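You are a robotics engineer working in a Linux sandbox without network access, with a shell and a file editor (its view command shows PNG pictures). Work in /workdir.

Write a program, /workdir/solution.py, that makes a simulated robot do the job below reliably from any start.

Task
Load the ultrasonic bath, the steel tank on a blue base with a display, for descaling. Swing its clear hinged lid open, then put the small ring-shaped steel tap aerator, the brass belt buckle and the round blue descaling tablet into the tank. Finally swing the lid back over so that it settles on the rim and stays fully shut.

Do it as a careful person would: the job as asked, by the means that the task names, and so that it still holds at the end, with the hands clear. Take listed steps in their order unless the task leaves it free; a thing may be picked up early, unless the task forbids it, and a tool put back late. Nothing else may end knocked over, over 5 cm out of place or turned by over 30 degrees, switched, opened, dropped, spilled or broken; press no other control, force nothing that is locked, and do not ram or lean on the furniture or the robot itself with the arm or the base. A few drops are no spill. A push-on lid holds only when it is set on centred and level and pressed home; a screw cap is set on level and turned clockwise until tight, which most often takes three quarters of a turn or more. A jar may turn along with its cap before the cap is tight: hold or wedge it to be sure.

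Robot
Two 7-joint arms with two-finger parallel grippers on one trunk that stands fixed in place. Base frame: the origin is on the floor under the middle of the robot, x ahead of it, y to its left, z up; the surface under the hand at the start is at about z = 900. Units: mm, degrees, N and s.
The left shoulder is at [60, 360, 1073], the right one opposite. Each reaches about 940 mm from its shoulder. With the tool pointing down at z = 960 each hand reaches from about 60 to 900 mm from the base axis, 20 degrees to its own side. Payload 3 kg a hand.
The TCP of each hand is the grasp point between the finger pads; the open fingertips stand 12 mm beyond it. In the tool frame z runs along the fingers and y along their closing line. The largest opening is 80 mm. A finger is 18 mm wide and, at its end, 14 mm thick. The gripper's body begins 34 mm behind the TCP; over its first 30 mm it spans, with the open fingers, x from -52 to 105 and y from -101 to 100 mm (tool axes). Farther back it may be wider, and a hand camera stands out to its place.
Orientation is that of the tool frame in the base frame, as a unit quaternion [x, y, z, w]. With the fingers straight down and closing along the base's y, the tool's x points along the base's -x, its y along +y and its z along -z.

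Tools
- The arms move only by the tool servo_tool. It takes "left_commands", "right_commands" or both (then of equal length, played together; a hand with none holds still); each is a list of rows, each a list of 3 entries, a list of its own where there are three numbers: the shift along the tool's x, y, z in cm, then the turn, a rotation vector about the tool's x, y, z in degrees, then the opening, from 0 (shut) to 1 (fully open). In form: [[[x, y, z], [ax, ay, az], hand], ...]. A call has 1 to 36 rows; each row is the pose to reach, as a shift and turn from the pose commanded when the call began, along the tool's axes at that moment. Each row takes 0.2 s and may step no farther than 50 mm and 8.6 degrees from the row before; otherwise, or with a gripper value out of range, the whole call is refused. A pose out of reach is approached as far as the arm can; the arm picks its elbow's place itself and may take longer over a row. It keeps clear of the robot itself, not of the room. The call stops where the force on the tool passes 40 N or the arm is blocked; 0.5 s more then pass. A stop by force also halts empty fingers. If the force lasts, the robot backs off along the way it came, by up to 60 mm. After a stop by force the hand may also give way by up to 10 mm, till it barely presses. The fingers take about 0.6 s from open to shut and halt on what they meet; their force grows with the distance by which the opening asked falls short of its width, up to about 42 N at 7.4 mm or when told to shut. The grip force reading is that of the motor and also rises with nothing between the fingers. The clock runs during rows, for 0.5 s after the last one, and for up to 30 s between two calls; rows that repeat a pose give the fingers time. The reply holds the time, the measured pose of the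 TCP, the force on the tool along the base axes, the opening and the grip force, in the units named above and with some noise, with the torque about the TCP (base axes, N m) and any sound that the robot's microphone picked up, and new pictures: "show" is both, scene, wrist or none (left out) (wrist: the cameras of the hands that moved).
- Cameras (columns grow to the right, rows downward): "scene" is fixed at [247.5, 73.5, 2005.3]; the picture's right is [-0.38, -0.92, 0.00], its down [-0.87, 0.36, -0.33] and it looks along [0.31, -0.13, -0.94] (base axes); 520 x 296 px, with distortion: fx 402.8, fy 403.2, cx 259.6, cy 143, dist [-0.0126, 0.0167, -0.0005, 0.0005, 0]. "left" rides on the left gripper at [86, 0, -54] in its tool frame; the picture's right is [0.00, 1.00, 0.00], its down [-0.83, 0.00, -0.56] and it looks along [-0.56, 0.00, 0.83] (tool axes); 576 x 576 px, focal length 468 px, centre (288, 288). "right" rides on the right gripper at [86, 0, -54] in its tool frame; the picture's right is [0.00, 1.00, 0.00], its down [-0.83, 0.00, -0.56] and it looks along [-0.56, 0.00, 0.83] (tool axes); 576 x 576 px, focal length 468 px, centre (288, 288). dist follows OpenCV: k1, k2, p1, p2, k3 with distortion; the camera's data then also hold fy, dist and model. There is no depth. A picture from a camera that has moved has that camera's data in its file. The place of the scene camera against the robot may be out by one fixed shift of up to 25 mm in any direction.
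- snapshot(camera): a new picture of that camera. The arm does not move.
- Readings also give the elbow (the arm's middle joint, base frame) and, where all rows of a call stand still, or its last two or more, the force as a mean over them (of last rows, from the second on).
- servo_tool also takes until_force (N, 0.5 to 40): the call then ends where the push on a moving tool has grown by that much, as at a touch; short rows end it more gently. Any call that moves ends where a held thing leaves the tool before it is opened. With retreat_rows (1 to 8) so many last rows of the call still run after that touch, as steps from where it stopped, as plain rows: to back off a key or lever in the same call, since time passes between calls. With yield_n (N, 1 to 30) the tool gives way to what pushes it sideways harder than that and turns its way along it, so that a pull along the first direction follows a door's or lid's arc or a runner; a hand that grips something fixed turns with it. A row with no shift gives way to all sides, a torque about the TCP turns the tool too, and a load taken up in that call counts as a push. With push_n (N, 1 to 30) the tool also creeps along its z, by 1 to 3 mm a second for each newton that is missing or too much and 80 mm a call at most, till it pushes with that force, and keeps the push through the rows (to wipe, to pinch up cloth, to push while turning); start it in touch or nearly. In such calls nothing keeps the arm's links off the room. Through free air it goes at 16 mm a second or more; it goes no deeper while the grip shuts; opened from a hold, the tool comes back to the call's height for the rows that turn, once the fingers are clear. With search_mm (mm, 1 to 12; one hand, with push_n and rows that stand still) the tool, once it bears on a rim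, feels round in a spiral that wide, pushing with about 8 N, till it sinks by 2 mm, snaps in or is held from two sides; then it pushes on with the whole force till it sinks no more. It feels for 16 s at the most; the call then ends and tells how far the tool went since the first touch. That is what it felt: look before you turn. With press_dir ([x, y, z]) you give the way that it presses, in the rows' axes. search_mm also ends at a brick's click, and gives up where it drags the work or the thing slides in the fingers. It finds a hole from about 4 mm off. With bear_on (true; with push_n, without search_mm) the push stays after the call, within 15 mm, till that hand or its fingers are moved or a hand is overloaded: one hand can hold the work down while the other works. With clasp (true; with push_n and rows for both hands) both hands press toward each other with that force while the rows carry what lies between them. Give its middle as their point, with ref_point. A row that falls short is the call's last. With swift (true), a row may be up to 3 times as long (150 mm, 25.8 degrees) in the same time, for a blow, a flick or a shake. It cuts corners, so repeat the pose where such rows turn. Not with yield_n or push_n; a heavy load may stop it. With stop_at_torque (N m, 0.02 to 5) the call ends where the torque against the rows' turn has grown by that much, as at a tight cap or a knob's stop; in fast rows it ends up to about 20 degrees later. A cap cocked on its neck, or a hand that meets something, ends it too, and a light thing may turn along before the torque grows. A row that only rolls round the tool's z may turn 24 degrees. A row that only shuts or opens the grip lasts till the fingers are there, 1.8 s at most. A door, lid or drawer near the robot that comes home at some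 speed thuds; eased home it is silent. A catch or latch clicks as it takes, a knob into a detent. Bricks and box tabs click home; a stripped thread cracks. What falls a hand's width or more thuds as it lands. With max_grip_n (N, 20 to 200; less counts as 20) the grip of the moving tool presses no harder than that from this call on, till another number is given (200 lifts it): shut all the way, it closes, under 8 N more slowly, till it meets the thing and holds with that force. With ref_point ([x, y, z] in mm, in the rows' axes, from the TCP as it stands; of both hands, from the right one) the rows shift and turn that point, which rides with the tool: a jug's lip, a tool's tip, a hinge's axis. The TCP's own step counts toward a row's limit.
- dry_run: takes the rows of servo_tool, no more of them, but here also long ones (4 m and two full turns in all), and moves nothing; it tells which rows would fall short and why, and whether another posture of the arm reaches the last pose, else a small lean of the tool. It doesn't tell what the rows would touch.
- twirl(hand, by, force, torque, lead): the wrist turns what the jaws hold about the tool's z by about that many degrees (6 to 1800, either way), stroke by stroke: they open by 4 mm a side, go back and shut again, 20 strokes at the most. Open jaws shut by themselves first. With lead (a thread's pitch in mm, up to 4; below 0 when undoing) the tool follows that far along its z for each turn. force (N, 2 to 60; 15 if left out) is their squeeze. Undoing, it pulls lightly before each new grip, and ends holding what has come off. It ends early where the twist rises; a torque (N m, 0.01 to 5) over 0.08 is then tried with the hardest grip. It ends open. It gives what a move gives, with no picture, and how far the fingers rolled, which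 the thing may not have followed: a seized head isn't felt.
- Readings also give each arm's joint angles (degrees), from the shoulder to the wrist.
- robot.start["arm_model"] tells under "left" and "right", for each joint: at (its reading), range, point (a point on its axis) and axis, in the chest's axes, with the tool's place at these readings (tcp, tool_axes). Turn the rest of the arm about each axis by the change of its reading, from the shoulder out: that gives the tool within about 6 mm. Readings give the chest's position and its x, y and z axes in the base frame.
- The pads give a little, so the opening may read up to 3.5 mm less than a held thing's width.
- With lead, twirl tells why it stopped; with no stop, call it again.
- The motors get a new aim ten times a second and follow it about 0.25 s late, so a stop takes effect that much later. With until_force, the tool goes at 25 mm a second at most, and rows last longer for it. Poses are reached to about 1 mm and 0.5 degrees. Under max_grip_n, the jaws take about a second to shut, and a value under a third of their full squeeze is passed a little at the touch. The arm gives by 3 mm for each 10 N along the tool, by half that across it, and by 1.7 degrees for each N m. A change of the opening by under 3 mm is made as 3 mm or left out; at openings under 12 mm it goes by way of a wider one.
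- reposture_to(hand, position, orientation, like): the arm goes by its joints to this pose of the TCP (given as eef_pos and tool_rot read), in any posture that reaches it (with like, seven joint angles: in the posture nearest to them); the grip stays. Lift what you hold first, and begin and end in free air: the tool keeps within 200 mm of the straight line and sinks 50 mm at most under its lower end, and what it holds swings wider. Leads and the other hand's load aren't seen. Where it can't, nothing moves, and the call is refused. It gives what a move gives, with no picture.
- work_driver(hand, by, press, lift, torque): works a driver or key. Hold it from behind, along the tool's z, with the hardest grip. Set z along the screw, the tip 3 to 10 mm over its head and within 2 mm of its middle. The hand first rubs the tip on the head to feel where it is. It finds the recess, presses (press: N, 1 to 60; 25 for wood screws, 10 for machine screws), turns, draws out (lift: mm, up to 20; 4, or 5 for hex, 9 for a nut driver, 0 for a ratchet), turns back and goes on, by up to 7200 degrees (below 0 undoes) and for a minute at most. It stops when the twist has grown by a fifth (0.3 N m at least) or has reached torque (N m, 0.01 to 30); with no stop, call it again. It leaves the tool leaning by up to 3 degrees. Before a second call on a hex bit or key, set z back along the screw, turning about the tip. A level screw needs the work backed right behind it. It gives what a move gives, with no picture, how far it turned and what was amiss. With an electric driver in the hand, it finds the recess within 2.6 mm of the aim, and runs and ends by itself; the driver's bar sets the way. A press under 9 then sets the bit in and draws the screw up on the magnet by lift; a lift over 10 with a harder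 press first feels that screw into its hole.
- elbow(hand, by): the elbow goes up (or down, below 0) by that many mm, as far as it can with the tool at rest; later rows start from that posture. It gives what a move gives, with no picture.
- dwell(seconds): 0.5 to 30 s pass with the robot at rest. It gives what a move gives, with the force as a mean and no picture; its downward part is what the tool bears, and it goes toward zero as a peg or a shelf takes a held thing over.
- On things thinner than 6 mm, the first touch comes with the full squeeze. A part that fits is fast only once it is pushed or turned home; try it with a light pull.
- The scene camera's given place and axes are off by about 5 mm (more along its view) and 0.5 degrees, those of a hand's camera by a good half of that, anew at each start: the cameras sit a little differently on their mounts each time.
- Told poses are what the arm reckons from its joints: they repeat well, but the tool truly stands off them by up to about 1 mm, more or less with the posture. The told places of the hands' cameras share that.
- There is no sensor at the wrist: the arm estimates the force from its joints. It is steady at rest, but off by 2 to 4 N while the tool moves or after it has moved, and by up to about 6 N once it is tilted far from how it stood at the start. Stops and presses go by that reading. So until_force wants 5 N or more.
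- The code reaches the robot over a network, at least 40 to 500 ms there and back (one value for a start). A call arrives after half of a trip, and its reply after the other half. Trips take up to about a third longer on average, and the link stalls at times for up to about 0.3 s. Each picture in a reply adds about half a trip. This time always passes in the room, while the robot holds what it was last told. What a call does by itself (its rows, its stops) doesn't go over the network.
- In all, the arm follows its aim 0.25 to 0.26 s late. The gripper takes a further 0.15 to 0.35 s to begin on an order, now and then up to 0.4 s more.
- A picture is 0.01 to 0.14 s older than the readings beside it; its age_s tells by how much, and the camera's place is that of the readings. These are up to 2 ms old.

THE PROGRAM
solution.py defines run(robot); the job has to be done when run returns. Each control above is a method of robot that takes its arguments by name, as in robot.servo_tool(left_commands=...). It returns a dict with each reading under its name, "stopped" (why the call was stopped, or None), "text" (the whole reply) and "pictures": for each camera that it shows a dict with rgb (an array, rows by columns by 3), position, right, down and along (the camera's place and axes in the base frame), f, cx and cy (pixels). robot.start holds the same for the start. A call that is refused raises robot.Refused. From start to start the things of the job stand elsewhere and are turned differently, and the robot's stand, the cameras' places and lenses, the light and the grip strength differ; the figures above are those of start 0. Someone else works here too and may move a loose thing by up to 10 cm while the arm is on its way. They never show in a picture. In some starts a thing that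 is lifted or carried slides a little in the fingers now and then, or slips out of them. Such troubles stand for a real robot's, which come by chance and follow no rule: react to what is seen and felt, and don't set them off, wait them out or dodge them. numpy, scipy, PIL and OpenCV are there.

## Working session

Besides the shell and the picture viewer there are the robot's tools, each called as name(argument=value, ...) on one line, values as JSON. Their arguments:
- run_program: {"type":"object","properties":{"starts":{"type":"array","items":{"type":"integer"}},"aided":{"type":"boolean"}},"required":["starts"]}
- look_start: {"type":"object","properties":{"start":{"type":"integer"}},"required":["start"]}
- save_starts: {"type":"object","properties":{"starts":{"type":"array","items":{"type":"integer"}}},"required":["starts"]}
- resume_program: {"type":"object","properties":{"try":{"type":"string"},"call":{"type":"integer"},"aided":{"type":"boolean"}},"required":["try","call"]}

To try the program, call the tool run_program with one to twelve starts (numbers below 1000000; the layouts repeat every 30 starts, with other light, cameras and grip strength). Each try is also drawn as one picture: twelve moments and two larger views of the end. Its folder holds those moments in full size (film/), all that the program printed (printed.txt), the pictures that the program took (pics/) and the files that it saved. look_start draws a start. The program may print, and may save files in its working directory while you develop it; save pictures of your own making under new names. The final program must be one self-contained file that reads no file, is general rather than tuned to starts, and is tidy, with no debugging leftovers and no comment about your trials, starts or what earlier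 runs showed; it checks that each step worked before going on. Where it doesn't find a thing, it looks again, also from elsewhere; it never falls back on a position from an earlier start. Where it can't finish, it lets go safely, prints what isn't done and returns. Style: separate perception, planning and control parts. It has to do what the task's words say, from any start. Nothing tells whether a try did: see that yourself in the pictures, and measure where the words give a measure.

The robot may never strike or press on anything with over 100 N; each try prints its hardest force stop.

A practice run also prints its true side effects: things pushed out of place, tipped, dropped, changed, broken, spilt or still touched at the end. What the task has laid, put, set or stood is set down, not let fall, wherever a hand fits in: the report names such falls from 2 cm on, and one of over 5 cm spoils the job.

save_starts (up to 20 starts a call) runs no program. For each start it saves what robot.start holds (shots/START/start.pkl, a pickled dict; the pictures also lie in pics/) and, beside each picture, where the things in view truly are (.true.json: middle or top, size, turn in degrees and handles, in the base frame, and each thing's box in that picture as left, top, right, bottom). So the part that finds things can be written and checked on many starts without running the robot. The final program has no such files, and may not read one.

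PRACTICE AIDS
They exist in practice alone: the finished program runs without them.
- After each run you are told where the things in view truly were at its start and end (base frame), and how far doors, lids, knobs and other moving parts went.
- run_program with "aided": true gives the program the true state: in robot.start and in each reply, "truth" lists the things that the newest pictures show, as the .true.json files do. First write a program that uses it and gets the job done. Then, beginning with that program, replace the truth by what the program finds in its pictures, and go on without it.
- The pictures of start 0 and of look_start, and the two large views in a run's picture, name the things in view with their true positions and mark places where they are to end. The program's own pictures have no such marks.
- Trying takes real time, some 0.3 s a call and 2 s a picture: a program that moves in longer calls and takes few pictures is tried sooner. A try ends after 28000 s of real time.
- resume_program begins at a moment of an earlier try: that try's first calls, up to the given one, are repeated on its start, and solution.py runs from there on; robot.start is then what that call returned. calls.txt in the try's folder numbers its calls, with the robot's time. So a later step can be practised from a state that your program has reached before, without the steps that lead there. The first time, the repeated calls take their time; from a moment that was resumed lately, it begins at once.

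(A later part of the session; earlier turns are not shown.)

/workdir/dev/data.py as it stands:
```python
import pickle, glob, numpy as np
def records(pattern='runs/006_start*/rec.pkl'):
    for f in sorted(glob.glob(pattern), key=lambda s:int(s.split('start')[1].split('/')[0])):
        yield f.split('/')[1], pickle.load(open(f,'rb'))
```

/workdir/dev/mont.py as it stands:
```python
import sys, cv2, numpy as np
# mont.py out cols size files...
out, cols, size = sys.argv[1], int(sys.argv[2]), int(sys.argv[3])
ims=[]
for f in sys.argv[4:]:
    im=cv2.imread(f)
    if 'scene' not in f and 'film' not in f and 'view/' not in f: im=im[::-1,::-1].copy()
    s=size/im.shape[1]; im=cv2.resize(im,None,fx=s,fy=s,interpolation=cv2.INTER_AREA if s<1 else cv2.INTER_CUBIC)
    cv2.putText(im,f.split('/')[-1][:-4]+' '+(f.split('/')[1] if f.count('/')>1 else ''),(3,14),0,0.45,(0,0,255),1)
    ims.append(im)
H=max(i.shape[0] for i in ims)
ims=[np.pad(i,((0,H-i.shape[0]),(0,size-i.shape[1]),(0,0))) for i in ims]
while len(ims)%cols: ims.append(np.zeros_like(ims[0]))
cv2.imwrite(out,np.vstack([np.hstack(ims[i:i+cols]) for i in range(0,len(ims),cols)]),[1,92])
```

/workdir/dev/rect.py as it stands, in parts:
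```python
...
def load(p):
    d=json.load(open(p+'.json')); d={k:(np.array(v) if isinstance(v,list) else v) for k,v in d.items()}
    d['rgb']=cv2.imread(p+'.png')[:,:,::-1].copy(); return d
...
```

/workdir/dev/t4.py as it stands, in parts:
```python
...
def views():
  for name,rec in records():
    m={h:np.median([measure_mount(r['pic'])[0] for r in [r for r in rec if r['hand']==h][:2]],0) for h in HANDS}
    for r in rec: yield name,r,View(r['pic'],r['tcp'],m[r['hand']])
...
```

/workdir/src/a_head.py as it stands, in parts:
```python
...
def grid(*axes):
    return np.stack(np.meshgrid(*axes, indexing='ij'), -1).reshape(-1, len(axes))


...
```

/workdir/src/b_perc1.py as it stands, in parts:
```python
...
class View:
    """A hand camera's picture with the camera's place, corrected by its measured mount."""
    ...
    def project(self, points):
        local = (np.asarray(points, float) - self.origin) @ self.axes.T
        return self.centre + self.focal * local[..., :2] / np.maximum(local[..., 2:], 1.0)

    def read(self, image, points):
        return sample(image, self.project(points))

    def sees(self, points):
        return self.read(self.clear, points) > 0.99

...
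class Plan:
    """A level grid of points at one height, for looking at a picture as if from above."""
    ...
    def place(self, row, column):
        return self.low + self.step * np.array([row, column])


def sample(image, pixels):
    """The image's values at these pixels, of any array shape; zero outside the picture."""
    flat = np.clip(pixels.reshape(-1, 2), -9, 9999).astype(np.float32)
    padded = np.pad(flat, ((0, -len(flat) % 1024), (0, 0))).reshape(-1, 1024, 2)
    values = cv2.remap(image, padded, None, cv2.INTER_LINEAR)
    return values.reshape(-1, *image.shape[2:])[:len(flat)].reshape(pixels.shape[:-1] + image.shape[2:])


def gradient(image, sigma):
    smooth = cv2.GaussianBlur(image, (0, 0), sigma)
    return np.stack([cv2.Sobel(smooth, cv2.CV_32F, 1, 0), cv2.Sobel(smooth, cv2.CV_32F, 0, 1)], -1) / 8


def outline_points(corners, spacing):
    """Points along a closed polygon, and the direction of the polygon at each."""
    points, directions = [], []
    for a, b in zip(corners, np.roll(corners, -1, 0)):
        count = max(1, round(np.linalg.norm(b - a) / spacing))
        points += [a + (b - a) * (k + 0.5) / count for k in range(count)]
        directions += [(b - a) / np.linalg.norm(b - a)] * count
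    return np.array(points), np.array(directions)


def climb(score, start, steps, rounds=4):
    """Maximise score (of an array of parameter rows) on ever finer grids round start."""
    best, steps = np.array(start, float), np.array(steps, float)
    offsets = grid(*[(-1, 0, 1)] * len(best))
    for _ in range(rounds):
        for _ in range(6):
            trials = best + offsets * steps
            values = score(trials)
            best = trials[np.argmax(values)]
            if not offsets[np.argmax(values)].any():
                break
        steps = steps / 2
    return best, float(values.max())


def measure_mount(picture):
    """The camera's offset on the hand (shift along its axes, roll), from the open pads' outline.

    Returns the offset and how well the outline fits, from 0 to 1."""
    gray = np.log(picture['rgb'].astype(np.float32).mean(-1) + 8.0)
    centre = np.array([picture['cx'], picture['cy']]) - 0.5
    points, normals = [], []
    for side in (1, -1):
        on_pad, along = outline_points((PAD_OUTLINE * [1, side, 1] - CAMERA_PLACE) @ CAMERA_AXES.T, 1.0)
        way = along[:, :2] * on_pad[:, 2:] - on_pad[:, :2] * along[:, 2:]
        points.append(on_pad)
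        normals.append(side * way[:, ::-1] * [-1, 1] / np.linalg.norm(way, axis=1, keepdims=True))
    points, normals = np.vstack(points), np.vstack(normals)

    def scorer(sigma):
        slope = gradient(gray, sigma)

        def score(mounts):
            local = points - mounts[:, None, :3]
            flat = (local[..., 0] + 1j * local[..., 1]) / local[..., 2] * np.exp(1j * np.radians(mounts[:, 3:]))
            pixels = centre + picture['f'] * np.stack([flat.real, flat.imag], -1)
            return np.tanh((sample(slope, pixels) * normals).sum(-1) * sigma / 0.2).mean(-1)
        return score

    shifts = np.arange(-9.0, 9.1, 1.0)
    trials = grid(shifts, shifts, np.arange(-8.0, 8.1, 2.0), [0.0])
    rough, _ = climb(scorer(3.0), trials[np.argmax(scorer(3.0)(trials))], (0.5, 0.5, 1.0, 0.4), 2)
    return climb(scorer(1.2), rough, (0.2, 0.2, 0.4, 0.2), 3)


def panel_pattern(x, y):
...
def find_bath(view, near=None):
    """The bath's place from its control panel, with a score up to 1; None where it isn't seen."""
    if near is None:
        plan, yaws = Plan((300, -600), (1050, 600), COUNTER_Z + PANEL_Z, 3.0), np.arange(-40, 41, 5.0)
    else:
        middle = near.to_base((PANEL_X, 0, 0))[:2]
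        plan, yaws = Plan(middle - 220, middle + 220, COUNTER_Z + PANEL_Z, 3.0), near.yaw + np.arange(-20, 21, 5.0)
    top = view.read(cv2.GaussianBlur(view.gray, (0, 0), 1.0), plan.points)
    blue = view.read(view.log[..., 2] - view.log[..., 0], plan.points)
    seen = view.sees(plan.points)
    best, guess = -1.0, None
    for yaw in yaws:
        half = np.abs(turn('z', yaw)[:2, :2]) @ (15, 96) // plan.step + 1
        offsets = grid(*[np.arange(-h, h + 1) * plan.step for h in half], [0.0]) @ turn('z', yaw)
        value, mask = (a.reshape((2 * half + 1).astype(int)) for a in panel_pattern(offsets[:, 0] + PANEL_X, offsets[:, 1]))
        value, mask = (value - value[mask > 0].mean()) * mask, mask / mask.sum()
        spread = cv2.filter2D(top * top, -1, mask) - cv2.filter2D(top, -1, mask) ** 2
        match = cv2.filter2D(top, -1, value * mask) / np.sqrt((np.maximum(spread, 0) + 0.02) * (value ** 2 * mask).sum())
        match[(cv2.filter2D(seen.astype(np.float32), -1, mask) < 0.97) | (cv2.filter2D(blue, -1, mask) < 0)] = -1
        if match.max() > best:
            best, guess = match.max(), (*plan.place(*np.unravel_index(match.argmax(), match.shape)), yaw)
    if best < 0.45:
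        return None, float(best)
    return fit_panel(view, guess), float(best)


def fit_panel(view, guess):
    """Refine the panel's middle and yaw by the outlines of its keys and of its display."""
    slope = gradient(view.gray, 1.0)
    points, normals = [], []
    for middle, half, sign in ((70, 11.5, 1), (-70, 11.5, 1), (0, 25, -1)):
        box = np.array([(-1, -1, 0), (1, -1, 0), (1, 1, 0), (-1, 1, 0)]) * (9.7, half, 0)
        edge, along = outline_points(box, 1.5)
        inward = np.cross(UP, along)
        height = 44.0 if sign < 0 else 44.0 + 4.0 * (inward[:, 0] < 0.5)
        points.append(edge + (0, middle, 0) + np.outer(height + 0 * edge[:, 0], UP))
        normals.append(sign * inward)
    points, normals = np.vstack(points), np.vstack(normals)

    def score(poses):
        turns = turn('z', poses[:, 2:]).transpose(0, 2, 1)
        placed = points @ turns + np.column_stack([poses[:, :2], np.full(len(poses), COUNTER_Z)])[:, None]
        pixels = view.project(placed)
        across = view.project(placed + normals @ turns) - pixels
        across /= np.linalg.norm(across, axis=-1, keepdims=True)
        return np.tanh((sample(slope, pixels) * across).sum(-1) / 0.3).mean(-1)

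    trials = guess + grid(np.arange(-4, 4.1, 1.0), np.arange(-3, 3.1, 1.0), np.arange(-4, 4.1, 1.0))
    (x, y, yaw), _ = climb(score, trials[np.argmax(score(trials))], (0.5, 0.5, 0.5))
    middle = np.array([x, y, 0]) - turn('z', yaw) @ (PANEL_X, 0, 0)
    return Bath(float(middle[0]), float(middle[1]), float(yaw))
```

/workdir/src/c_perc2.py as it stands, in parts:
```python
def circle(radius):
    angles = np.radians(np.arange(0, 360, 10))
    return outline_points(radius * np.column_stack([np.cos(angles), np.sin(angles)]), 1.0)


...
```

View /workdir/view/m.jpg

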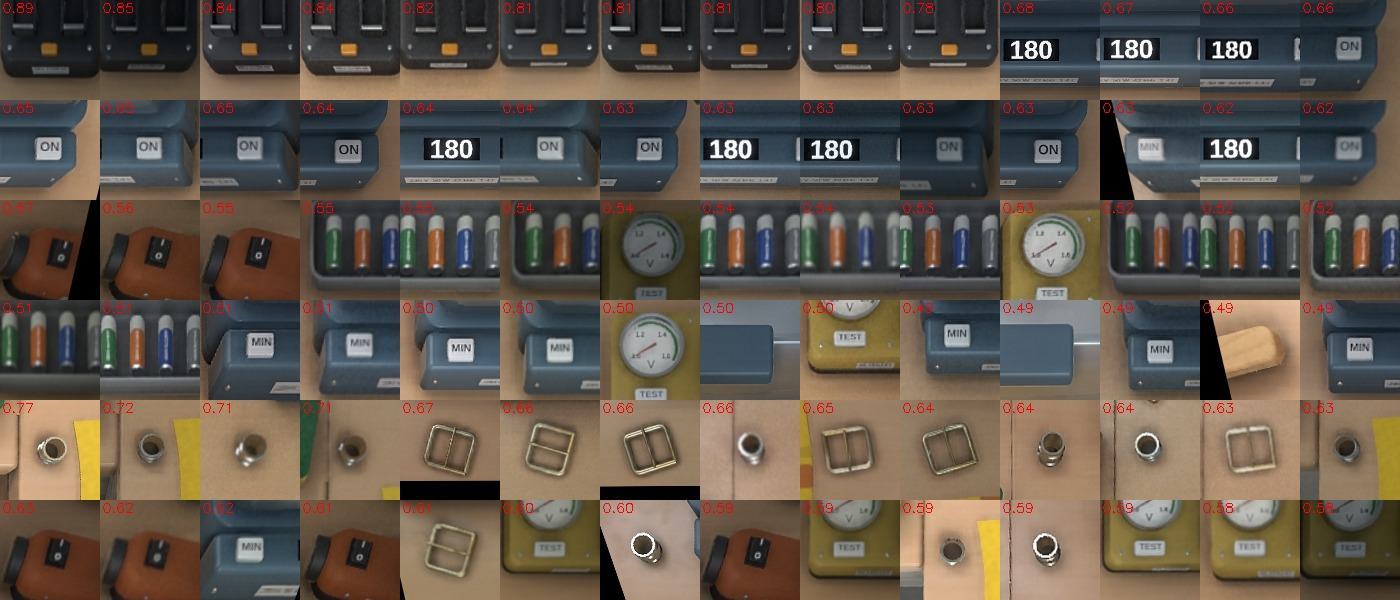

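```bash
cd /workdir && cat > dev/t6.py <<'E'
import sys; sys.path.insert(0,'dev')
from t4 import *
np.set_printoptions(precision=2)
V=list(views())
for name,r,v in V:
    if r['tag'].startswith('look'):
        n=r['tag'][5:]; c=np.array(r['truth'][n]['centre'])
        ring=np.column_stack([circle(42)[0],np.zeros(len(circle(42)[0]))])+[c[0],c[1],900]
        L=v.read(v.log,ring); f=np.column_stack([L[:,0]-L[:,1],L[:,1]-L[:,2],L.mean(1)])
        s=f"{name[4:]:8s} {n[:4]} {r['hand'][0]} wood rg,gb,l {np.median(f,0)} lo {np.percentile(f,10,0)} hi {np.percentile(f,90,0)}"
        if n[0]=='d':
            L=np.median(v.read(v.log,grid([-8,0,8],[-8,0,8],[0])+[c[0],c[1],916]),0); s+=f" tab {np.array([L[0]-L[1],L[1]-L[2],L.mean()])}"
        print(s)
E
python dev/t6.py; python dev/mont.py view/m.jpg 4 400 runs/005_start0/pics/{035,053,067,073,017,076,077,002,090,092}_*[tf].png 2>&1 | tail -3; ls runs/005_start0/pics | grep png | tr '\n' ' '
```

```text
start1   tap  l wood rg,gb,l [0.15 0.22 4.86] lo [0.13 0.13 4.6 ] hi [0.18 1.07 4.97]
start1   bras l wood rg,gb,l [0.17 0.22 4.88] lo [0.14 0.18 4.81] hi [0.18 0.24 4.96]
start1   desc r wood rg,gb,l [0.19 0.21 4.77] lo [0.18 0.19 4.65] hi [0.2  0.22 4.83] tab [-0.15 -0.11  4.98]
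start2   tap  l wood rg,gb,l [0.2 0.2 5. ] lo [0.16 0.13 4.9 ] hi [0.22 0.23 5.12]
start2   bras l wood rg,gb,l [0.2  0.22 4.91] lo [0.18 0.17 4.81] hi [0.22 0.24 5.01]
start2   desc r wood rg,gb,l [0.2  0.26 4.8 ] lo [0.17 0.25 4.75] hi [0.22 1.12 4.91] tab [-0.13 -0.06  5.12]
start3   tap  l wood rg,gb,l [0.18 0.19 4.99] lo [0.15 0.13 4.83] hi [0.21 0.21 5.15]
start3   bras r wood rg,gb,l [0.2  0.23 4.84] lo [0.18 0.22 4.76] hi [0.22 0.67 4.93]
start3   desc r wood rg,gb,l [0.2  0.23 4.81] lo [0.19 0.22 4.69] hi [0.21 0.24 4.86] tab [-0.12 -0.1   5.07]
start4   tap  l wood rg,gb,l [0.15 0.2  4.83] lo [0.12 0.14 4.66] hi [0.17 0.23 4.87]
start4   bras l wood rg,gb,l [0.16 0.2  4.82] lo [0.12 0.16 4.76] hi [0.18 0.23 4.91]
start4   desc r wood rg,gb,l [0.18 0.25 4.93] lo [0.17 0.24 4.84] hi [0.19 0.26 4.97] tab [-0.15 -0.08  5.14]
start5   tap  l wood rg,gb,l [0.16 0.21 5.03] lo [0.15 0.15 4.93] hi [0.18 1.07 5.17]
start5   bras r wood rg,gb,l [0.14 0.21 4.67] lo [0.11 0.17 4.56] hi [0.16 0.23 4.78]
start5   desc r wood rg,gb,l [0.14 0.21 4.59] lo [0.12 0.2  4.48] hi [0.16 0.22 4.68] tab [-0.19 -0.12  4.82]
start6   tap  l wood rg,gb,l [0.17 0.23 4.96] lo [0.14 0.18 4.86] hi [0.19 0.26 5.06]
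start6   bras l wood rg,gb,l [0.17 0.23 4.94] lo [0.15 0.21 4.54] hi [0.19 0.25 5.03]
start6   desc r wood rg,gb,l [0.18 0.29 4.76] lo [0.17 0.27 4.66] hi [0.2  0.3  4.81] tab [-0.14 -0.05  5.01]
start7   tap  l wood rg,gb,l [0.15 0.24 5.03] lo [0.14 0.19 4.89] hi [0.18 1.11 5.12]
start7   bras l wood rg,gb,l [0.17 0.25 4.99] lo [0.15 0.21 4.89] hi [0.18 0.27 5.05]
start7   desc r wood rg,gb,l [0.19 0.25 4.95] lo [0.18 0.23 4.82] hi [0.2  0.26 5.02] tab [-0.13 -0.07  5.17]
start8   tap  l wood rg,gb,l [0.19 0.19 5.02] lo [0.16 0.15 4.94] hi [0.21 0.22 5.1 ]
start8   bras l wood rg,gb,l [0.18 0.19 4.94] lo [0.15 0.13 4.91] hi [0.2  0.23 4.98]
start8   desc r wood rg,gb,l [0.18 0.22 4.89] lo [0.16 0.2  4.76] hi [0.2  0.91 4.95] tab [-0.16 -0.09  5.13]
start9   tap  l wood rg,gb,l [0.15 0.2  4.99] lo [0.13 0.15 4.36] hi [0.18 0.22 5.04]
start9   bras l wood rg,gb,l [0.15 0.21 4.93] lo [0.13 0.16 4.78] hi [0.16 0.23 5.  ]
start9   desc r wood rg,gb,l [0.17 0.23 4.89] lo [0.16 0.22 4.81] hi [0.18 0.24 4.93] tab [-0.15 -0.1   5.12]
start10  tap  l wood rg,gb,l [0.18 0.21 5.1 ] lo [0.15 0.13 4.86] hi [0.21 1.07 5.2 ]
start10  bras r wood rg,gb,l [0.17 0.23 5.07] lo [0.16 0.21 4.93] hi [0.19 1.06 5.14]
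start10  desc r wood rg,gb,l [0.18 0.22 5.01] lo [0.16 0.19 3.94] hi [0.2  0.25 5.14] tab [-0.14 -0.09  5.29]
000_left.png 000_right.png 000_scene.png 002_left.png 003_left.png 007_left.png 009_left.png 010_left.png 011_left.png 013_left.png 014_left.png 015_left.png 017_left.png 018_left.png 018_scene.png 020_left.png 022_left.png 023_left.png 027_left.png 028_left.png 030_left.png 031_left.png 032_left.png 032_scene.png 034_left.png 035_left.png 038_left.png 039_left.png 040_left.png 044_left.png 046_left.png 047_left.png 048_left.png 050_left.png 050_scene.png 052_left.png 053_left.png 057_right.png 059_right.png 060_right.png 064_right.png 065_right.png 067_right.png 068_right.png 070_right.png 070_scene.png 072_right.png 073_right.png 076_left.png 077_left.png 081_left.png 082_left.png 084_left.png 085_left.png 086_left.png 087_left.png 089_left.png 090_left.png 092_left.png 092_scene.png 
```

View /workdir/view/m.jpg

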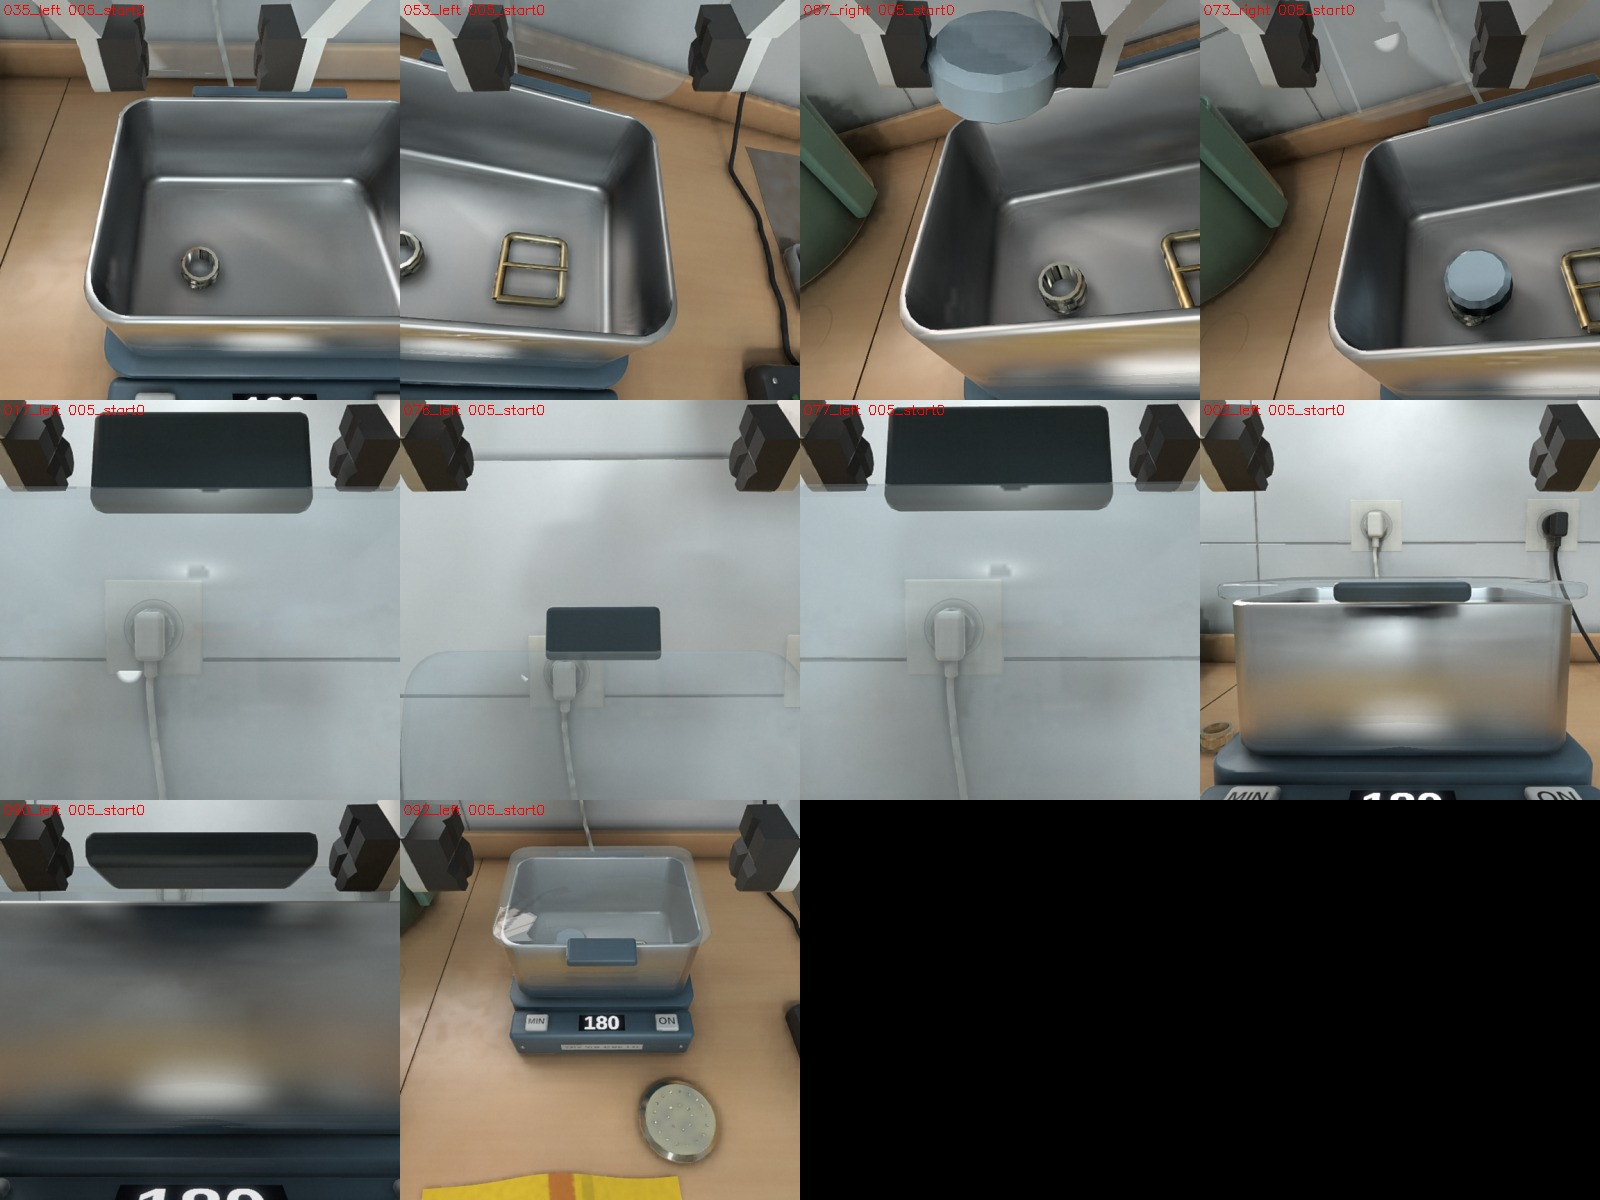

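```bash
cd /workdir && grep -h -i "fall short" runs/00[234]_start0/printed.txt | head -3 | cut -c1-700; grep -h -i "dry" runs/00[234]_start0/printed.txt | head -3 | cut -c1-500; ls runs/005_start0/film; python -c "
import json;d=json.load(open('shots/0/pics/000_scene.true.json'));print([(t['name'],t.get('centre') or t.get('top'),t.get('size')) for t in (d if isinstance(d,list) else d['things'])])"
```

```text
{'stopped': None, 'text': 'left hand would fall short: row 1, 2 (row 1: the arm is stretched; short by 45.0 mm and 11.0 degrees; no clear posture reaches the last pose from here)', 'left hand would fall short': 'row 1, 2 (row 1: the arm is stretched; short by 45.0 mm and 11.0 degrees; no clear posture reaches the last pose from here)', 'truth': [{'name': 'ultrasonic bath lid', 'centre': [745.0, 80.0, 1041.0], 'handles': [[660.0, 80.0, 1042.0]], 'moves': 'turns', 'axis': [0.0, 1.0, 0.0], 'pivot': [826.0, 80.0, 1046.0], 'now': -0.0, 'shut_open': [0.0, 105.0]}, {'name': 'brass belt buckle', 'centre': [561.0, 100.0, 904.0], 'size': [50.0, 53.0, 11.0], 'yaw': -70.0, 'tilt': 0, 'foot_top_z': [899.
00_0s.png
01_13s.png
02_29s.png
03_40s.png
04_54s.png
05_72s.png
06_82s.png
07_98s.png
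08_110s.png
09_124s.png
10_148s.png
11_155s.png
[('ultrasonic bath lid', [745.0, 80.0, 1041.0], None), ('tap aerator', [782.0, 240.0, 908.0], [24.0, 24.0, 16.0]), ('ultrasonic bath', [750.0, 80.0, 954.0], [160.0, 110.0]), ('brass belt buckle', [561.0, 100.0, 904.0], [50.0, 53.0, 11.0]), ('descaling tablet', [415.0, -225.0, 908.0], [38.0, 37.0, 16.0])]
```

View /workdir/runs/005_start0/film.png

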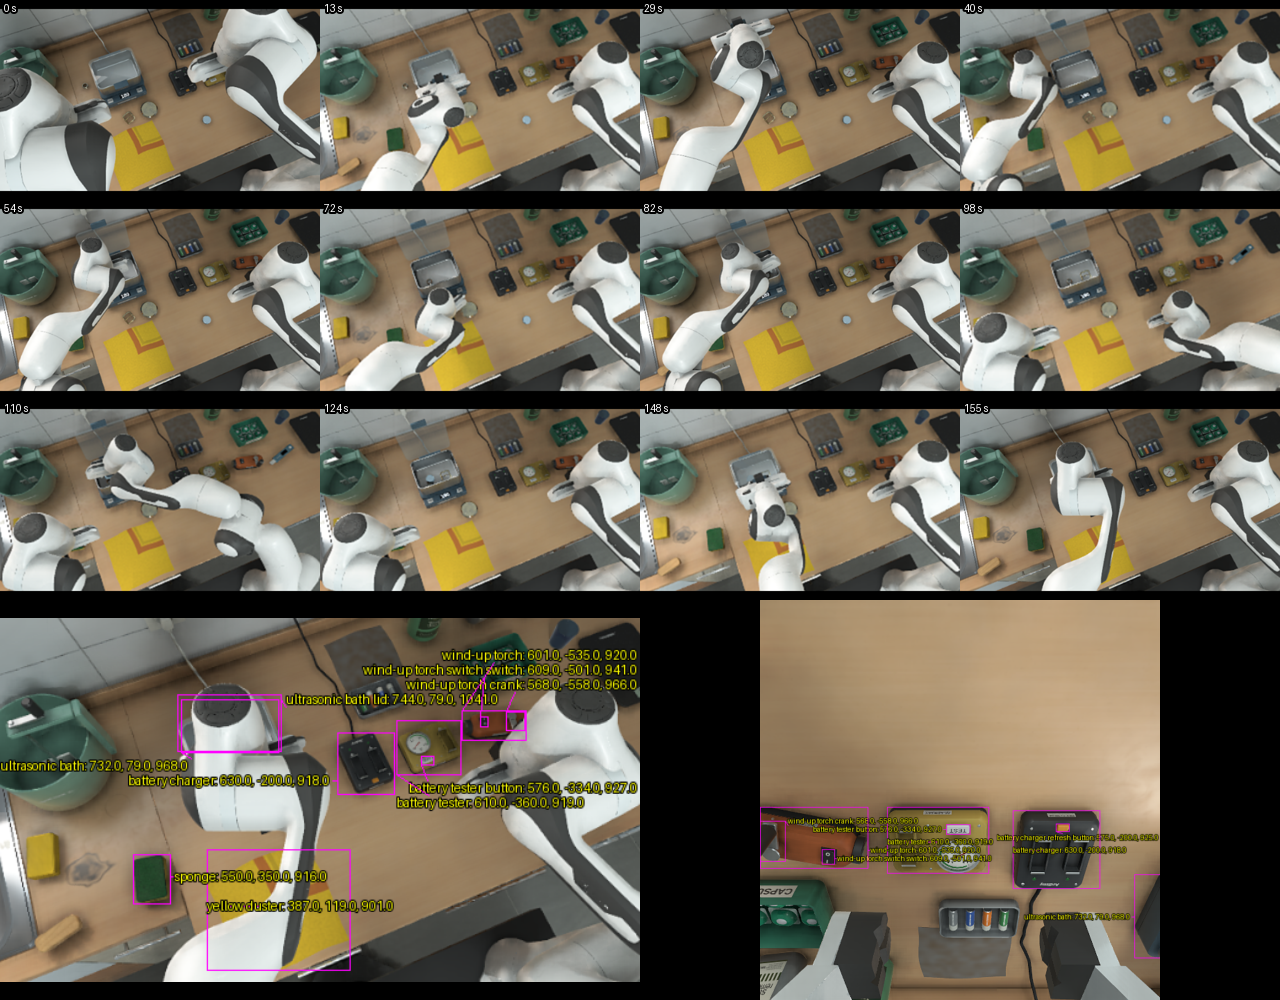

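```bash
cd /workdir && cat > src/a_head.py <<'E'
"""Load the ultrasonic bath: open its lid, put three things in, and shut the lid again.

Parts: geometry (the known shapes), perception (pictures to places), planning (places to
hand poses), control (poses to motions) and the job that strings them together.
Units are mm, degrees and N, in the robot's base frame unless stated otherwise.
"""
import itertools
import math
from dataclasses import dataclass

import cv2
import numpy as np
from scipy.spatial.transform import Rotation


# ======================================================================================
# Geometry
# ======================================================================================

COUNTER_Z = 900.0
SIDES = {'left': 1.0, 'right': -1.0}
UP = np.array([0.0, 0.0, 1.0])
TOOL_DOWN = np.diag([-1.0, 1.0, -1.0])

# The hand, in its tool frame. The camera's axes are its right, down and viewing directions.
FULL_OPENING = 80.0
TIP_BEYOND_TCP = 12.0
CAMERA_PLACE = np.array([86.0, 0.0, -54.0])
CAMERA_AXES = np.array([[0.0, 1.0, 0.0], [-0.827, 0.0, -0.562], [-0.562, 0.0, 0.827]])
PAD_OUTLINE = np.array([
    (9.1, 49.5, -6.4), (8.9, 49.5, 7.7), (8.6, 49.5, 9.3), (6.3, 40.3, 11.0),
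    (2.3, 40.3, 11.7), (2.0, 40.3, 9.7), (-2.0, 40.0, 11.0), (-5.5, 40.0, 10.7),
    (-7.7, 40.0, 8.3), (-8.4, 40.0, 5.0), (-4.8, 40.0, 0.5), (-8.8, 40.3, 0.5),
    (-8.7, 40.3, -6.0), (-8.8, 48.6, -6.3), (8.7, 48.6, -6.1)])

# The bath, in its own frame: origin on the counter under the tank's middle, x to the hinge.
TANK_FLOOR, TANK_RIM = 54.0, 136.0
TANK_INSIDE, TANK_OUTSIDE, TANK_CORNER = (65.0, 91.0), (70.0, 96.0), 21.0
BASE_MIDDLE, BASE_HALF, BASE_TOP = (-14.0, 0.0), (100.0, 105.0), 50.0
PANEL_X, PANEL_Z = -97.0, 46.0
HINGE = np.array([76.0, 0.0, 146.0])
OPEN_LID_MIDDLE, OPEN_LID_HALF, OPEN_LID_TOP = (98.0, 0.0), (30.0, 103.0), 320.0
LID_STOP = 105.0

# The tab on the lid's front edge, from the hinge with the lid shut.
TAB_WIDTH = 60.0
TAB_GRIP = np.array([-165.0, 0.0, -4.0])
TAB_CORNERS = np.array(list(itertools.product((-169.5, -142.5), (-30.0, 30.0), (-7.5, -0.5))))


def turn(axis, degrees):
    return Rotation.from_euler(axis, degrees, degrees=True).as_matrix()


def tool_axes(yaw=0.0, tilt=0.0, roll=0.0):
    """A tool pointing down, its fingers rolled to the left, tilted ahead, then yawed."""
    return turn('z', yaw) @ turn('y', -tilt) @ turn('x', roll) @ TOOL_DOWN


def grid(*axes):
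    return np.stack(np.meshgrid(*axes, indexing='ij'), -1).reshape(-1, len(axes))


def outline_points(corners, spacing=1.0):
    """Points along a closed polygon, and the direction of the polygon at each."""
    corners, points, directions = np.asarray(corners, float), [], []
    for a, b in zip(corners, np.roll(corners, -1, 0)):
        count = max(1, round(np.linalg.norm(b - a) / spacing))
        points += [a + (b - a) * (k + 0.5) / count for k in range(count)]
        directions += [(b - a) / np.linalg.norm(b - a)] * count
    return np.array(points), np.array(directions)


def circle(radius):
    angles = np.radians(np.arange(0, 360, 10))
    return radius * np.column_stack([np.cos(angles), np.sin(angles)])


def at_height(points, z):
    points = np.asarray(points, float)[..., :2]
    return np.concatenate([points, np.full(points.shape[:-1] + (1,), z)], -1)


@dataclass
class Pose:
    position: np.ndarray
    axes: np.ndarray

    def at_height(self, z):
        return Pose(at_height(self.position, z), self.axes)

    def backed(self, distance):
        return Pose(self.position - distance * self.axes[:, 2], self.axes)


@dataclass
class Bath:
    x: float
    y: float
    yaw: float

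    @property
    def origin(self):
        return np.array([self.x, self.y, COUNTER_Z])

    def to_base(self, points):
        return np.asarray(points, float) @ turn('z', self.yaw).T + self.origin

    def to_own(self, points):
        return (np.asarray(points, float) - self.origin) @ turn('z', self.yaw)

    def on_lid(self, points, angle):
        """Points given from the hinge with the lid shut, in the base frame at this lid angle."""
        return self.to_base(HINGE + np.asarray(points) @ turn('y', angle).T)


@dataclass(eq=False)
class Kind:
    """What one of the things looks like from above, and how it is gripped."""
    name: str
    footprint: np.ndarray   # polygon round the whole thing
    height: float
    lines: list             # polygons that show as edges, at lines_z over its foot
    lines_z: float
    line_blur: float
    plain: np.ndarray       # points in it that show no edge
    blue: bool
    yaws: range             # the turns that look different
    match: float            # least score of a sure sighting
    width: float
    tip_gap: float          # fingertips over the counter while gripping

    @property
    def radius(self):
        return float(np.linalg.norm(self.footprint, axis=1).max())


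AERATOR = Kind(
    name='tap aerator', footprint=circle(12.0), height=16.0,
    lines=[circle(11.2)], lines_z=16.0, line_blur=1.0, plain=circle(24.0), blue=False,
    yaws=range(1), match=0.6, width=24.0, tip_gap=4.0)
BUCKLE = Kind(
    name='belt buckle', footprint=np.array([(-25, -25), (25, -25), (25, 25), (-25, 25)]), height=10.0,
    lines=[[(-20.5, -22), (17, -22), (20.5, -18.5), (20.5, 18.5), (17, 22), (-20.5, 22)], [(-18, 0), (20, 0)]],
    lines_z=4.0, line_blur=1.8, plain=grid(range(-8, 9, 2), (-11, 11)), blue=False,
    yaws=range(0, 180, 6), match=0.5, width=48.0, tip_gap=1.0)
TABLET = Kind(
    name='descaling tablet', footprint=circle(19.0), height=16.0,
    lines=[circle(18.3)], lines_z=15.0, line_blur=1.0, plain=circle(8.0), blue=True,
    yaws=range(1), match=0.6, width=38.0, tip_gap=4.0)


@dataclass
class Sighting:
    kind: Kind
    place: np.ndarray       # the middle of its foot
    yaw: float
    score: float

    def to_base(self, points, z=0.0):
        return self.place + at_height(points, z) @ turn('z', self.yaw).T
E
python - <<'E'
import re
s=open('/workdir/src/b_perc1.py').read()
a=s.index('def outline_points'); b=s.index('def climb')
s=s[:a]+s[b:]
s=s.replace('''    slope = gradient(view.gray, 1.0)
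    points, normals = [], []
    for middle''','''    points, normals = [], []
    for middle''')
a=s.index('    def score(poses):'); b=s.index('    middle = np.array([x, y, 0])')
s=s[:a]+'''    def scorer(sigma):
        slope = gradient(view.gray, sigma)

        def score(poses):
            turns = turn('z', poses[:, 2:]).transpose(0, 2, 1)
            placed = points @ turns + at_height(poses, COUNTER_Z)[:, None]
            pixels = view.project(placed)
            across = view.project(placed + normals @ turns) - pixels
            across /= np.linalg.norm(across, axis=-1, keepdims=True)
            return np.tanh((sample(slope, pixels) * across).sum(-1) * sigma / 0.3).mean(-1)
        return score

    trials = guess + grid(np.arange(-6, 6.1, 1.5), np.arange(-4.5, 4.6, 1.5), np.arange(-7.5, 7.6, 1.5))
    rough, _ = climb(scorer(2.0), trials[np.argmax(scorer(2.0)(trials))], (1.0, 1.0, 1.0), 2)
    (x, y, yaw), _ = climb(scorer(1.0), rough, (0.5, 0.5, 0.5))
'''+s[b:]
s=s.replace("points.append(edge + (0, middle, 0) + np.outer(height + 0 * edge[:, 0], UP))","points.append(edge + (0, middle, 0) + np.outer(height, UP))")
s=s.replace("height = 44.0 if sign < 0 else 44.0 + 4.0 * (inward[:, 0] < 0.5)","height = 44.0 + 4.0 * (sign > 0) * (inward[:, 0] < 0.5)")
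s=s.replace('''"""The bath's place from its control panel, with a score up to 1; None where it isn't seen."""''','''"""The bath's place, from its control panel; None where that isn't seen."""''')
s=s.replace('''    if best < 0.45:
        return None, float(best)
    return fit_panel(view, guess), float(best)''','''    return fit_panel(view, guess) if best > 0.45 else None''')
open('/workdir/src/b_perc1.py','w').write(s)
E
cat > src/c_perc2.py <<'E'


def measure_lid(view, bath):
    """The lid's angle, from the outline of its dark tab; None where the tab isn't seen."""
    red = cv2.GaussianBlur(view.log[..., 0], (0, 0), 1.0)
    angles, scores = np.arange(-3.0, LID_STOP + 4.0, 0.25), []
    for angle in angles:
        corners = bath.on_lid(TAB_CORNERS, angle)
        hull = cv2.convexHull(view.project(corners).clip(-300, 900).astype(np.float32))[:, 0]
        if len(hull) < 3 or not view.sees(corners.mean(0)):
            scores.append(0.0)
            continue
        edge, along = outline_points(hull, 4.0)
        outward = along[:, ::-1] * [1, -1] * view.focal / np.linalg.norm(corners.mean(0) - view.origin)
        reach = np.array([1.0, 2.0, 3.5])[:, None, None] * outward
        contrast = (sample(red, edge + reach) - sample(red, edge - reach)) * sample(view.clear, edge + reach)
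        scores.append(np.tanh(contrast / 0.25).mean())
    DEBUG.append(max(scores))
    return float(angles[np.argmax(scores)]) if max(scores) > 0.45 else None


def edge_field(view, plan, blur):
    """Each plan point's edge as a vector at twice its angle, of length near 1 where it is distinct."""
    colours = view.read(view.log, plan.points)
    gray = colours.mean(-1)
    slopes = [gradient(c, 0.8) for c in [gray] + [2.0 * (colours[..., k] - gray) for k in range(3)]]
    doubled = sum(np.dstack([s[..., 1] ** 2 - s[..., 0] ** 2, 2 * s[..., 0] * s[..., 1]]) for s in slopes)
    energy = sum((s ** 2).sum(-1) for s in slopes)
    doubled, energy = (cv2.GaussianBlur(a, (0, 0), blur) for a in (doubled, energy))
    seen = cv2.erode(view.sees(plan.points).astype(np.uint8), np.ones((7, 7)))
    return doubled * (seen / (energy + 0.025 ** 2))[..., None]


def correlate(image, points, weights):
    """The mean of the weighted image over these offsets (in pixels), at every pixel."""
    half = int(np.abs(points).max()) + 2
    kernel = np.zeros((2 * half + 1, 2 * half + 1), np.float32)
    np.add.at(kernel, tuple((np.round(points).astype(int) + half).T), weights / len(points))
    return cv2.filter2D(image, -1, kernel)


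def match_shape(view, kind, low, high, z):
    """The places in this range, on a surface at height z, whose edges fit the kind; best first."""
    plan = Plan(low, high, z + kind.lines_z, 1.0)
    edges = edge_field(view, plan, kind.line_blur)
    strength = np.linalg.norm(edges, axis=-1)
    points, along = (np.vstack(parts) for parts in zip(*map(outline_points, kind.lines)))
    scores = []
    for yaw in kind.yaws:
        rotation = turn('z', yaw)[:2, :2].T
        x, y = (along @ rotation).T
        scores.append(correlate(edges[..., 0], points @ rotation, y * y - x * x)
                      + correlate(edges[..., 1], points @ rotation, -2 * x * y)
                      - correlate(strength, kind.plain @ rotation, 0.4))
    score, best_yaw = np.max(scores, 0), np.argmax(scores, 0)
    peaks = np.argwhere((score == cv2.dilate(score, np.ones((25, 25)))) & (score > 0.7 * kind.match))
    found = [Sighting(kind, at_height(plan.place(r, c), z), kind.yaws[best_yaw[r, c]], float(score[r, c]))
             for r, c in peaks]
    return sorted((s for s in found if has_its_colour(view, s)), key=lambda s: -s.score)


def warmth(view, points):
    """How much redder than blue the picture is at these points."""
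    colours = view.read(view.log, points)
    return colours[..., 0] - colours[..., 2]


def has_its_colour(view, sighting):
    middle = sighting.to_base(circle(8.0), sighting.kind.lines_z)
    return not sighting.kind.blue or np.median(warmth(view, middle)) < -0.08


def find_on_counter(view, kind, near=None):
    """Sightings that have the warm colour of wood or cloth round them; best first."""
    low, high = ((180, -620), (1050, 620)) if near is None else (near[:2] - 170, near[:2] + 170)
    return [s for s in match_shape(view, kind, low, high, COUNTER_Z)
            if (warmth(view, s.to_base(circle(kind.radius + 12))) > 0.15).mean() > 0.45]


def find_in_tank(view, kind, bath):
    middle = bath.origin[:2]
    found = match_shape(view, kind, middle - 130, middle + 130, COUNTER_Z + TANK_FLOOR)
    return next((s for s in found if (np.abs(bath.to_own(s.place)[:2]) < np.subtract(TANK_INSIDE, 6)).all()), None)


class Clutter:
    """Where the counter round a thing is not bare wood."""

    def __init__(self, view, thing):
        self.plan = Plan(thing.place[:2] - 170, thing.place[:2] + 170, COUNTER_Z, 1.0)
        red, green, blue = view.read(cv2.GaussianBlur(view.log, (0, 0), 1.5), self.plan.points).transpose(2, 0, 1)
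        wood = (np.abs(red - green - 0.18) < 0.13) & (np.abs(green - blue - 0.25) < 0.2)
        edgy = np.linalg.norm(edge_field(view, self.plan, 1.5), axis=-1) > 0.75
        taken = ((edgy | ~wood) & view.sees(self.plan.points)).astype(np.uint8)
        foot, top = (thing.to_base(thing.kind.footprint, z) for z in (0.0, thing.kind.height))
        behind = view.origin + (top - view.origin) * (COUNTER_Z - view.origin[2]) / (top[0, 2] - view.origin[2])
        own = cv2.convexHull(self.pixels(np.vstack([foot, behind])).astype(np.int32))
        cv2.fillConvexPoly(taken, own, 0)
        cv2.polylines(taken, [own], True, 0, 11)
        self.taken = cv2.GaussianBlur(taken.astype(np.float32), (0, 0), 3.0)

    def pixels(self, points):
        return (points[..., :2] - self.plan.low)[..., ::-1]

    def under(self, points):
        return sample(self.taken, self.pixels(points))
E
cat > dev/t4.py <<'E'
import sys,time; sys.path.insert(0,'dev')
from data import *
DEBUG=[]
exec(open('src/a_head.py').read()+open('src/b_perc1.py').read()+open('src/c_perc2.py').read())
np.set_printoptions(precision=1,suppress=True,linewidth=200)
TN={AERATOR:'tap aerator',BUCKLE:'brass belt buckle',TABLET:'descaling tablet'}
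def views():
  for name,rec in records():
    m={h:np.median([measure_mount(r['pic'])[0] for r in [r for r in rec if r['hand']==h][:2]],0) for h in SIDES}
    for r in rec: yield name,r,View(r['pic'],r['tcp'],m[r['hand']])
if __name__=='__main__':
  V=list(views())
  for name,r,v in V:
    if r['tag'] in ('bath','survey'):
        piv=r['truth']['ultrasonic bath lid']['pivot']; b=find_bath(v)
        print(r['tag'][0]+r['hand'][0], b and np.array([b.x-piv[0]+76,b.y-piv[1],b.yaw]), b and (measure_lid(v,b),round(float(DEBUG[-1]),2)), end='\n' if r['tag']=='bath' else ' | ')
  for kind in (AERATOR,BUCKLE,TABLET):
    res={}; t0=time.time(); m=kind.match; kind.match=0.3
    for name,r,v in V:
        n=TN[kind]
        if n not in r['truth']: continue
        t=r['truth'][n]; c=np.array(t['centre'])
        tag=r['tag'].split()[0]
        if tag=='survey': s=find_on_counter(v,kind)
        elif r['tag'].endswith(n): s=find_on_counter(v,kind,c)
        elif tag in ('look','hover'): s=find_on_counter(v,kind,np.array(r['tcp'])+[75,0,0]); tag='other'
        else: continue
        vis=v.sees(c+grid([-25,25],[-25,25],[0])).all() and np.abs(c[:2]-r['tcp'][:2]-np.array([75,0])).max()<140 or tag=='survey' and v.sees(c+grid([-25,25],[-25,25],[0])).all()
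        e=lambda a:np.linalg.norm(a.place[:2]-c[:2])
        tr=[a for a in s if e(a)<8]; fa=[a for a in s if e(a)>=8]
        d=res.setdefault(tag,dict(t=[],f=[],e=[],fp=[]))
        if vis: d['t'].append(tr[0].score if tr else 0); d['e'].append(e(tr[0]) if tr else 99)
        d['f'].append(fa[0].score if fa else 0)
    print(kind.name,f'{time.time()-t0:.0f}s')
    for tag,d in res.items(): print('  ',tag,'true',np.round(100*np.sort(d['t'])).astype(int),'false',np.round(100*np.sort(d['f'])[::-1][:8]).astype(int),'err',np.sort(d['e'])[::-1][:4])
E
python dev/t4.py
```

```text
sr None None | sl [ 0.7 -0.4  0. ] (-1.0, 0.82) | bl [ 0.  -0.4  0. ] (-1.25, 0.95)
sr [  6.3 -62.6   8.2] (None, 0.0) | sl [ 0.2  1.3 -0.1] (-1.25, 0.82) | bl [0.3 1.  0.1] (-1.25, 0.93)
sr None None | sl [ 0.6 -1.5 -0.3] (-1.25, 0.83) | bl [-0.1 -0.2 -0.1] (-1.25, 0.94)
sr None None | sl [-1.1 -0.9  0. ] (-1.0, 0.55) | bl [-0.9 -0.2  0. ] (-1.25, 0.95)
sr None None | sl None None | bl [-0.3 -1.1 -0.3] (-1.25, 0.94)
sr None None | sl [0.9 1.  0.1] (None, 0.24) | bl [0.6 0.9 0.1] (-1.25, 0.93)
sr [3.4 1.9 0.2] (None, 0.0) | sl [-0.3  1.4  0.1] (None, 0.0) | bl [-0.4  0.9  0.2] (-1.0, 0.95)
sr None None | sl [ 0.6 -2.2  0.1] (None, 0.0) | bl [-0.  -0.5  0.1] (-1.0, 0.95)
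sr None None | sl [-1.6  1.1  0. ] (None, 0.2) | bl [-0.7 -0.1  0.1] (-1.0, 0.93)
sr [-1.4  2.5  0.6] (None, 0.17) | sl [ 1.8 -3.6  0. ] (None, 0.0) | bl [ 0.7 -1.2  0. ] (-1.0, 0.95)
tap aerator 13s
   survey true [69 72 72 74 75 75 76 82 83 83 84] false [48 38 36 35 34 33 33 32] err [3.6 3.6 3.  2.2]
   look true [74 74 74 75 76 76 76 77 79 82] false [33 33 33 32 32 32 29 28] err [2.2 2.2 2.  1.4]
   hover true [68 71 73 75 76 77 78 78 78 82] false [35 31 28 27 25 24 23 21] err [2.2 1.  1.  1. ]
   other true [70 73 75 76 81 84 85 85] false [63 48 40 38 36 35 34 32] err [2.2 2.1 1.6 1.4]
belt buckle 136s
   survey true [48 50 51 52 54 54 57 60 61 62 66 68 68 71] false [56 54 50 49 49 49 49 49] err [5.1 4.1 3.6 3.2]
   other true [40 40 47 48 53 54 55 57 59 64] false [52 51 50 50 49 49 48 48] err [3.8 2.7 2.  1.9]
   look true [53 54 58 59 61 61 61 62 65 65] false [52 51 51 50 50 49 49 49] err [2.2 2.2 2.2 2. ]
   hover true [53 54 54 55 57 60 63 64 66 67] false [54 51 50 50 49 44 40 40] err [3.2 2.  2.  1.4]
descaling tablet 11s
   survey true [94 94 94 94 94 95 96 96 96] false [35 33 33 32 32 32 32 31] err [3.6 2.2 2.  2. ]
   other true [92] false [35 34 34 33 33 32 32 32] err [2.8]
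   look true [93 93 93 94 94 94 94 94 94 94] false [25  0  0  0  0  0  0  0] err [3.2 3.  2.2 2.2]
   hover true [90 91 92 92 93 93 93 93 94 95] false [0 0 0 0 0 0 0 0] err [7.8 3.  2.2 2.2]
```

```bash
cd /workdir && cat runs/005_start0/pics/002_left.json | head -c 600; echo; cat > dev/t5.py <<'E'
import sys; sys.path.insert(0,'dev')
from t4 import *
V=list(views()); rows=[]
for kind in (AERATOR,BUCKLE):
    F=[]
    for name,r,v in V:
        n=TN[kind]
        if n not in r['truth'] or not r['tag'].startswith(('look','hover')) : continue
        c=np.array(r['truth'][n]['centre']); kind.match=.4
        s=find_on_counter(v,kind,np.array(r['tcp'])+[75,0,0])
        for a in [a for a in s if np.linalg.norm(a.place[:2]-c[:2])>=8][:2]:
            g=grid(np.arange(-50,50,1.),np.arange(-50,50,1.),[0]).reshape(100,100,3)@turn('z',a.yaw).T+a.place+[0,0,kind.lines_z]
            im=v.read(v.rgb,g)[::-1,::-1,::-1].copy(); cv2.putText(im,f'{a.score:.2f}',(2,12),0,.45,(0,0,255)); F.append((a.score,im))
    F.sort(key=lambda a:-a[0]); F=F[:28]
    rows+= [np.hstack([f[1] for f in F[:14]]),np.hstack([f[1] for f in F[14:28]])]
cv2.imwrite('view/m.jpg',np.vstack(rows),[1,92])
E
python dev/t5.py
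```

```text
{"position": [510.3, 80.0, 1055.7], "right": [-0.0004, 1.0, 0.003], "down": [0.0994, -0.0029, 0.9951], "along": [0.9951, 0.0008, -0.0994], "f": 468.1, "cx": 288.0, "cy": 288.0, "age_s": 0.032}
```

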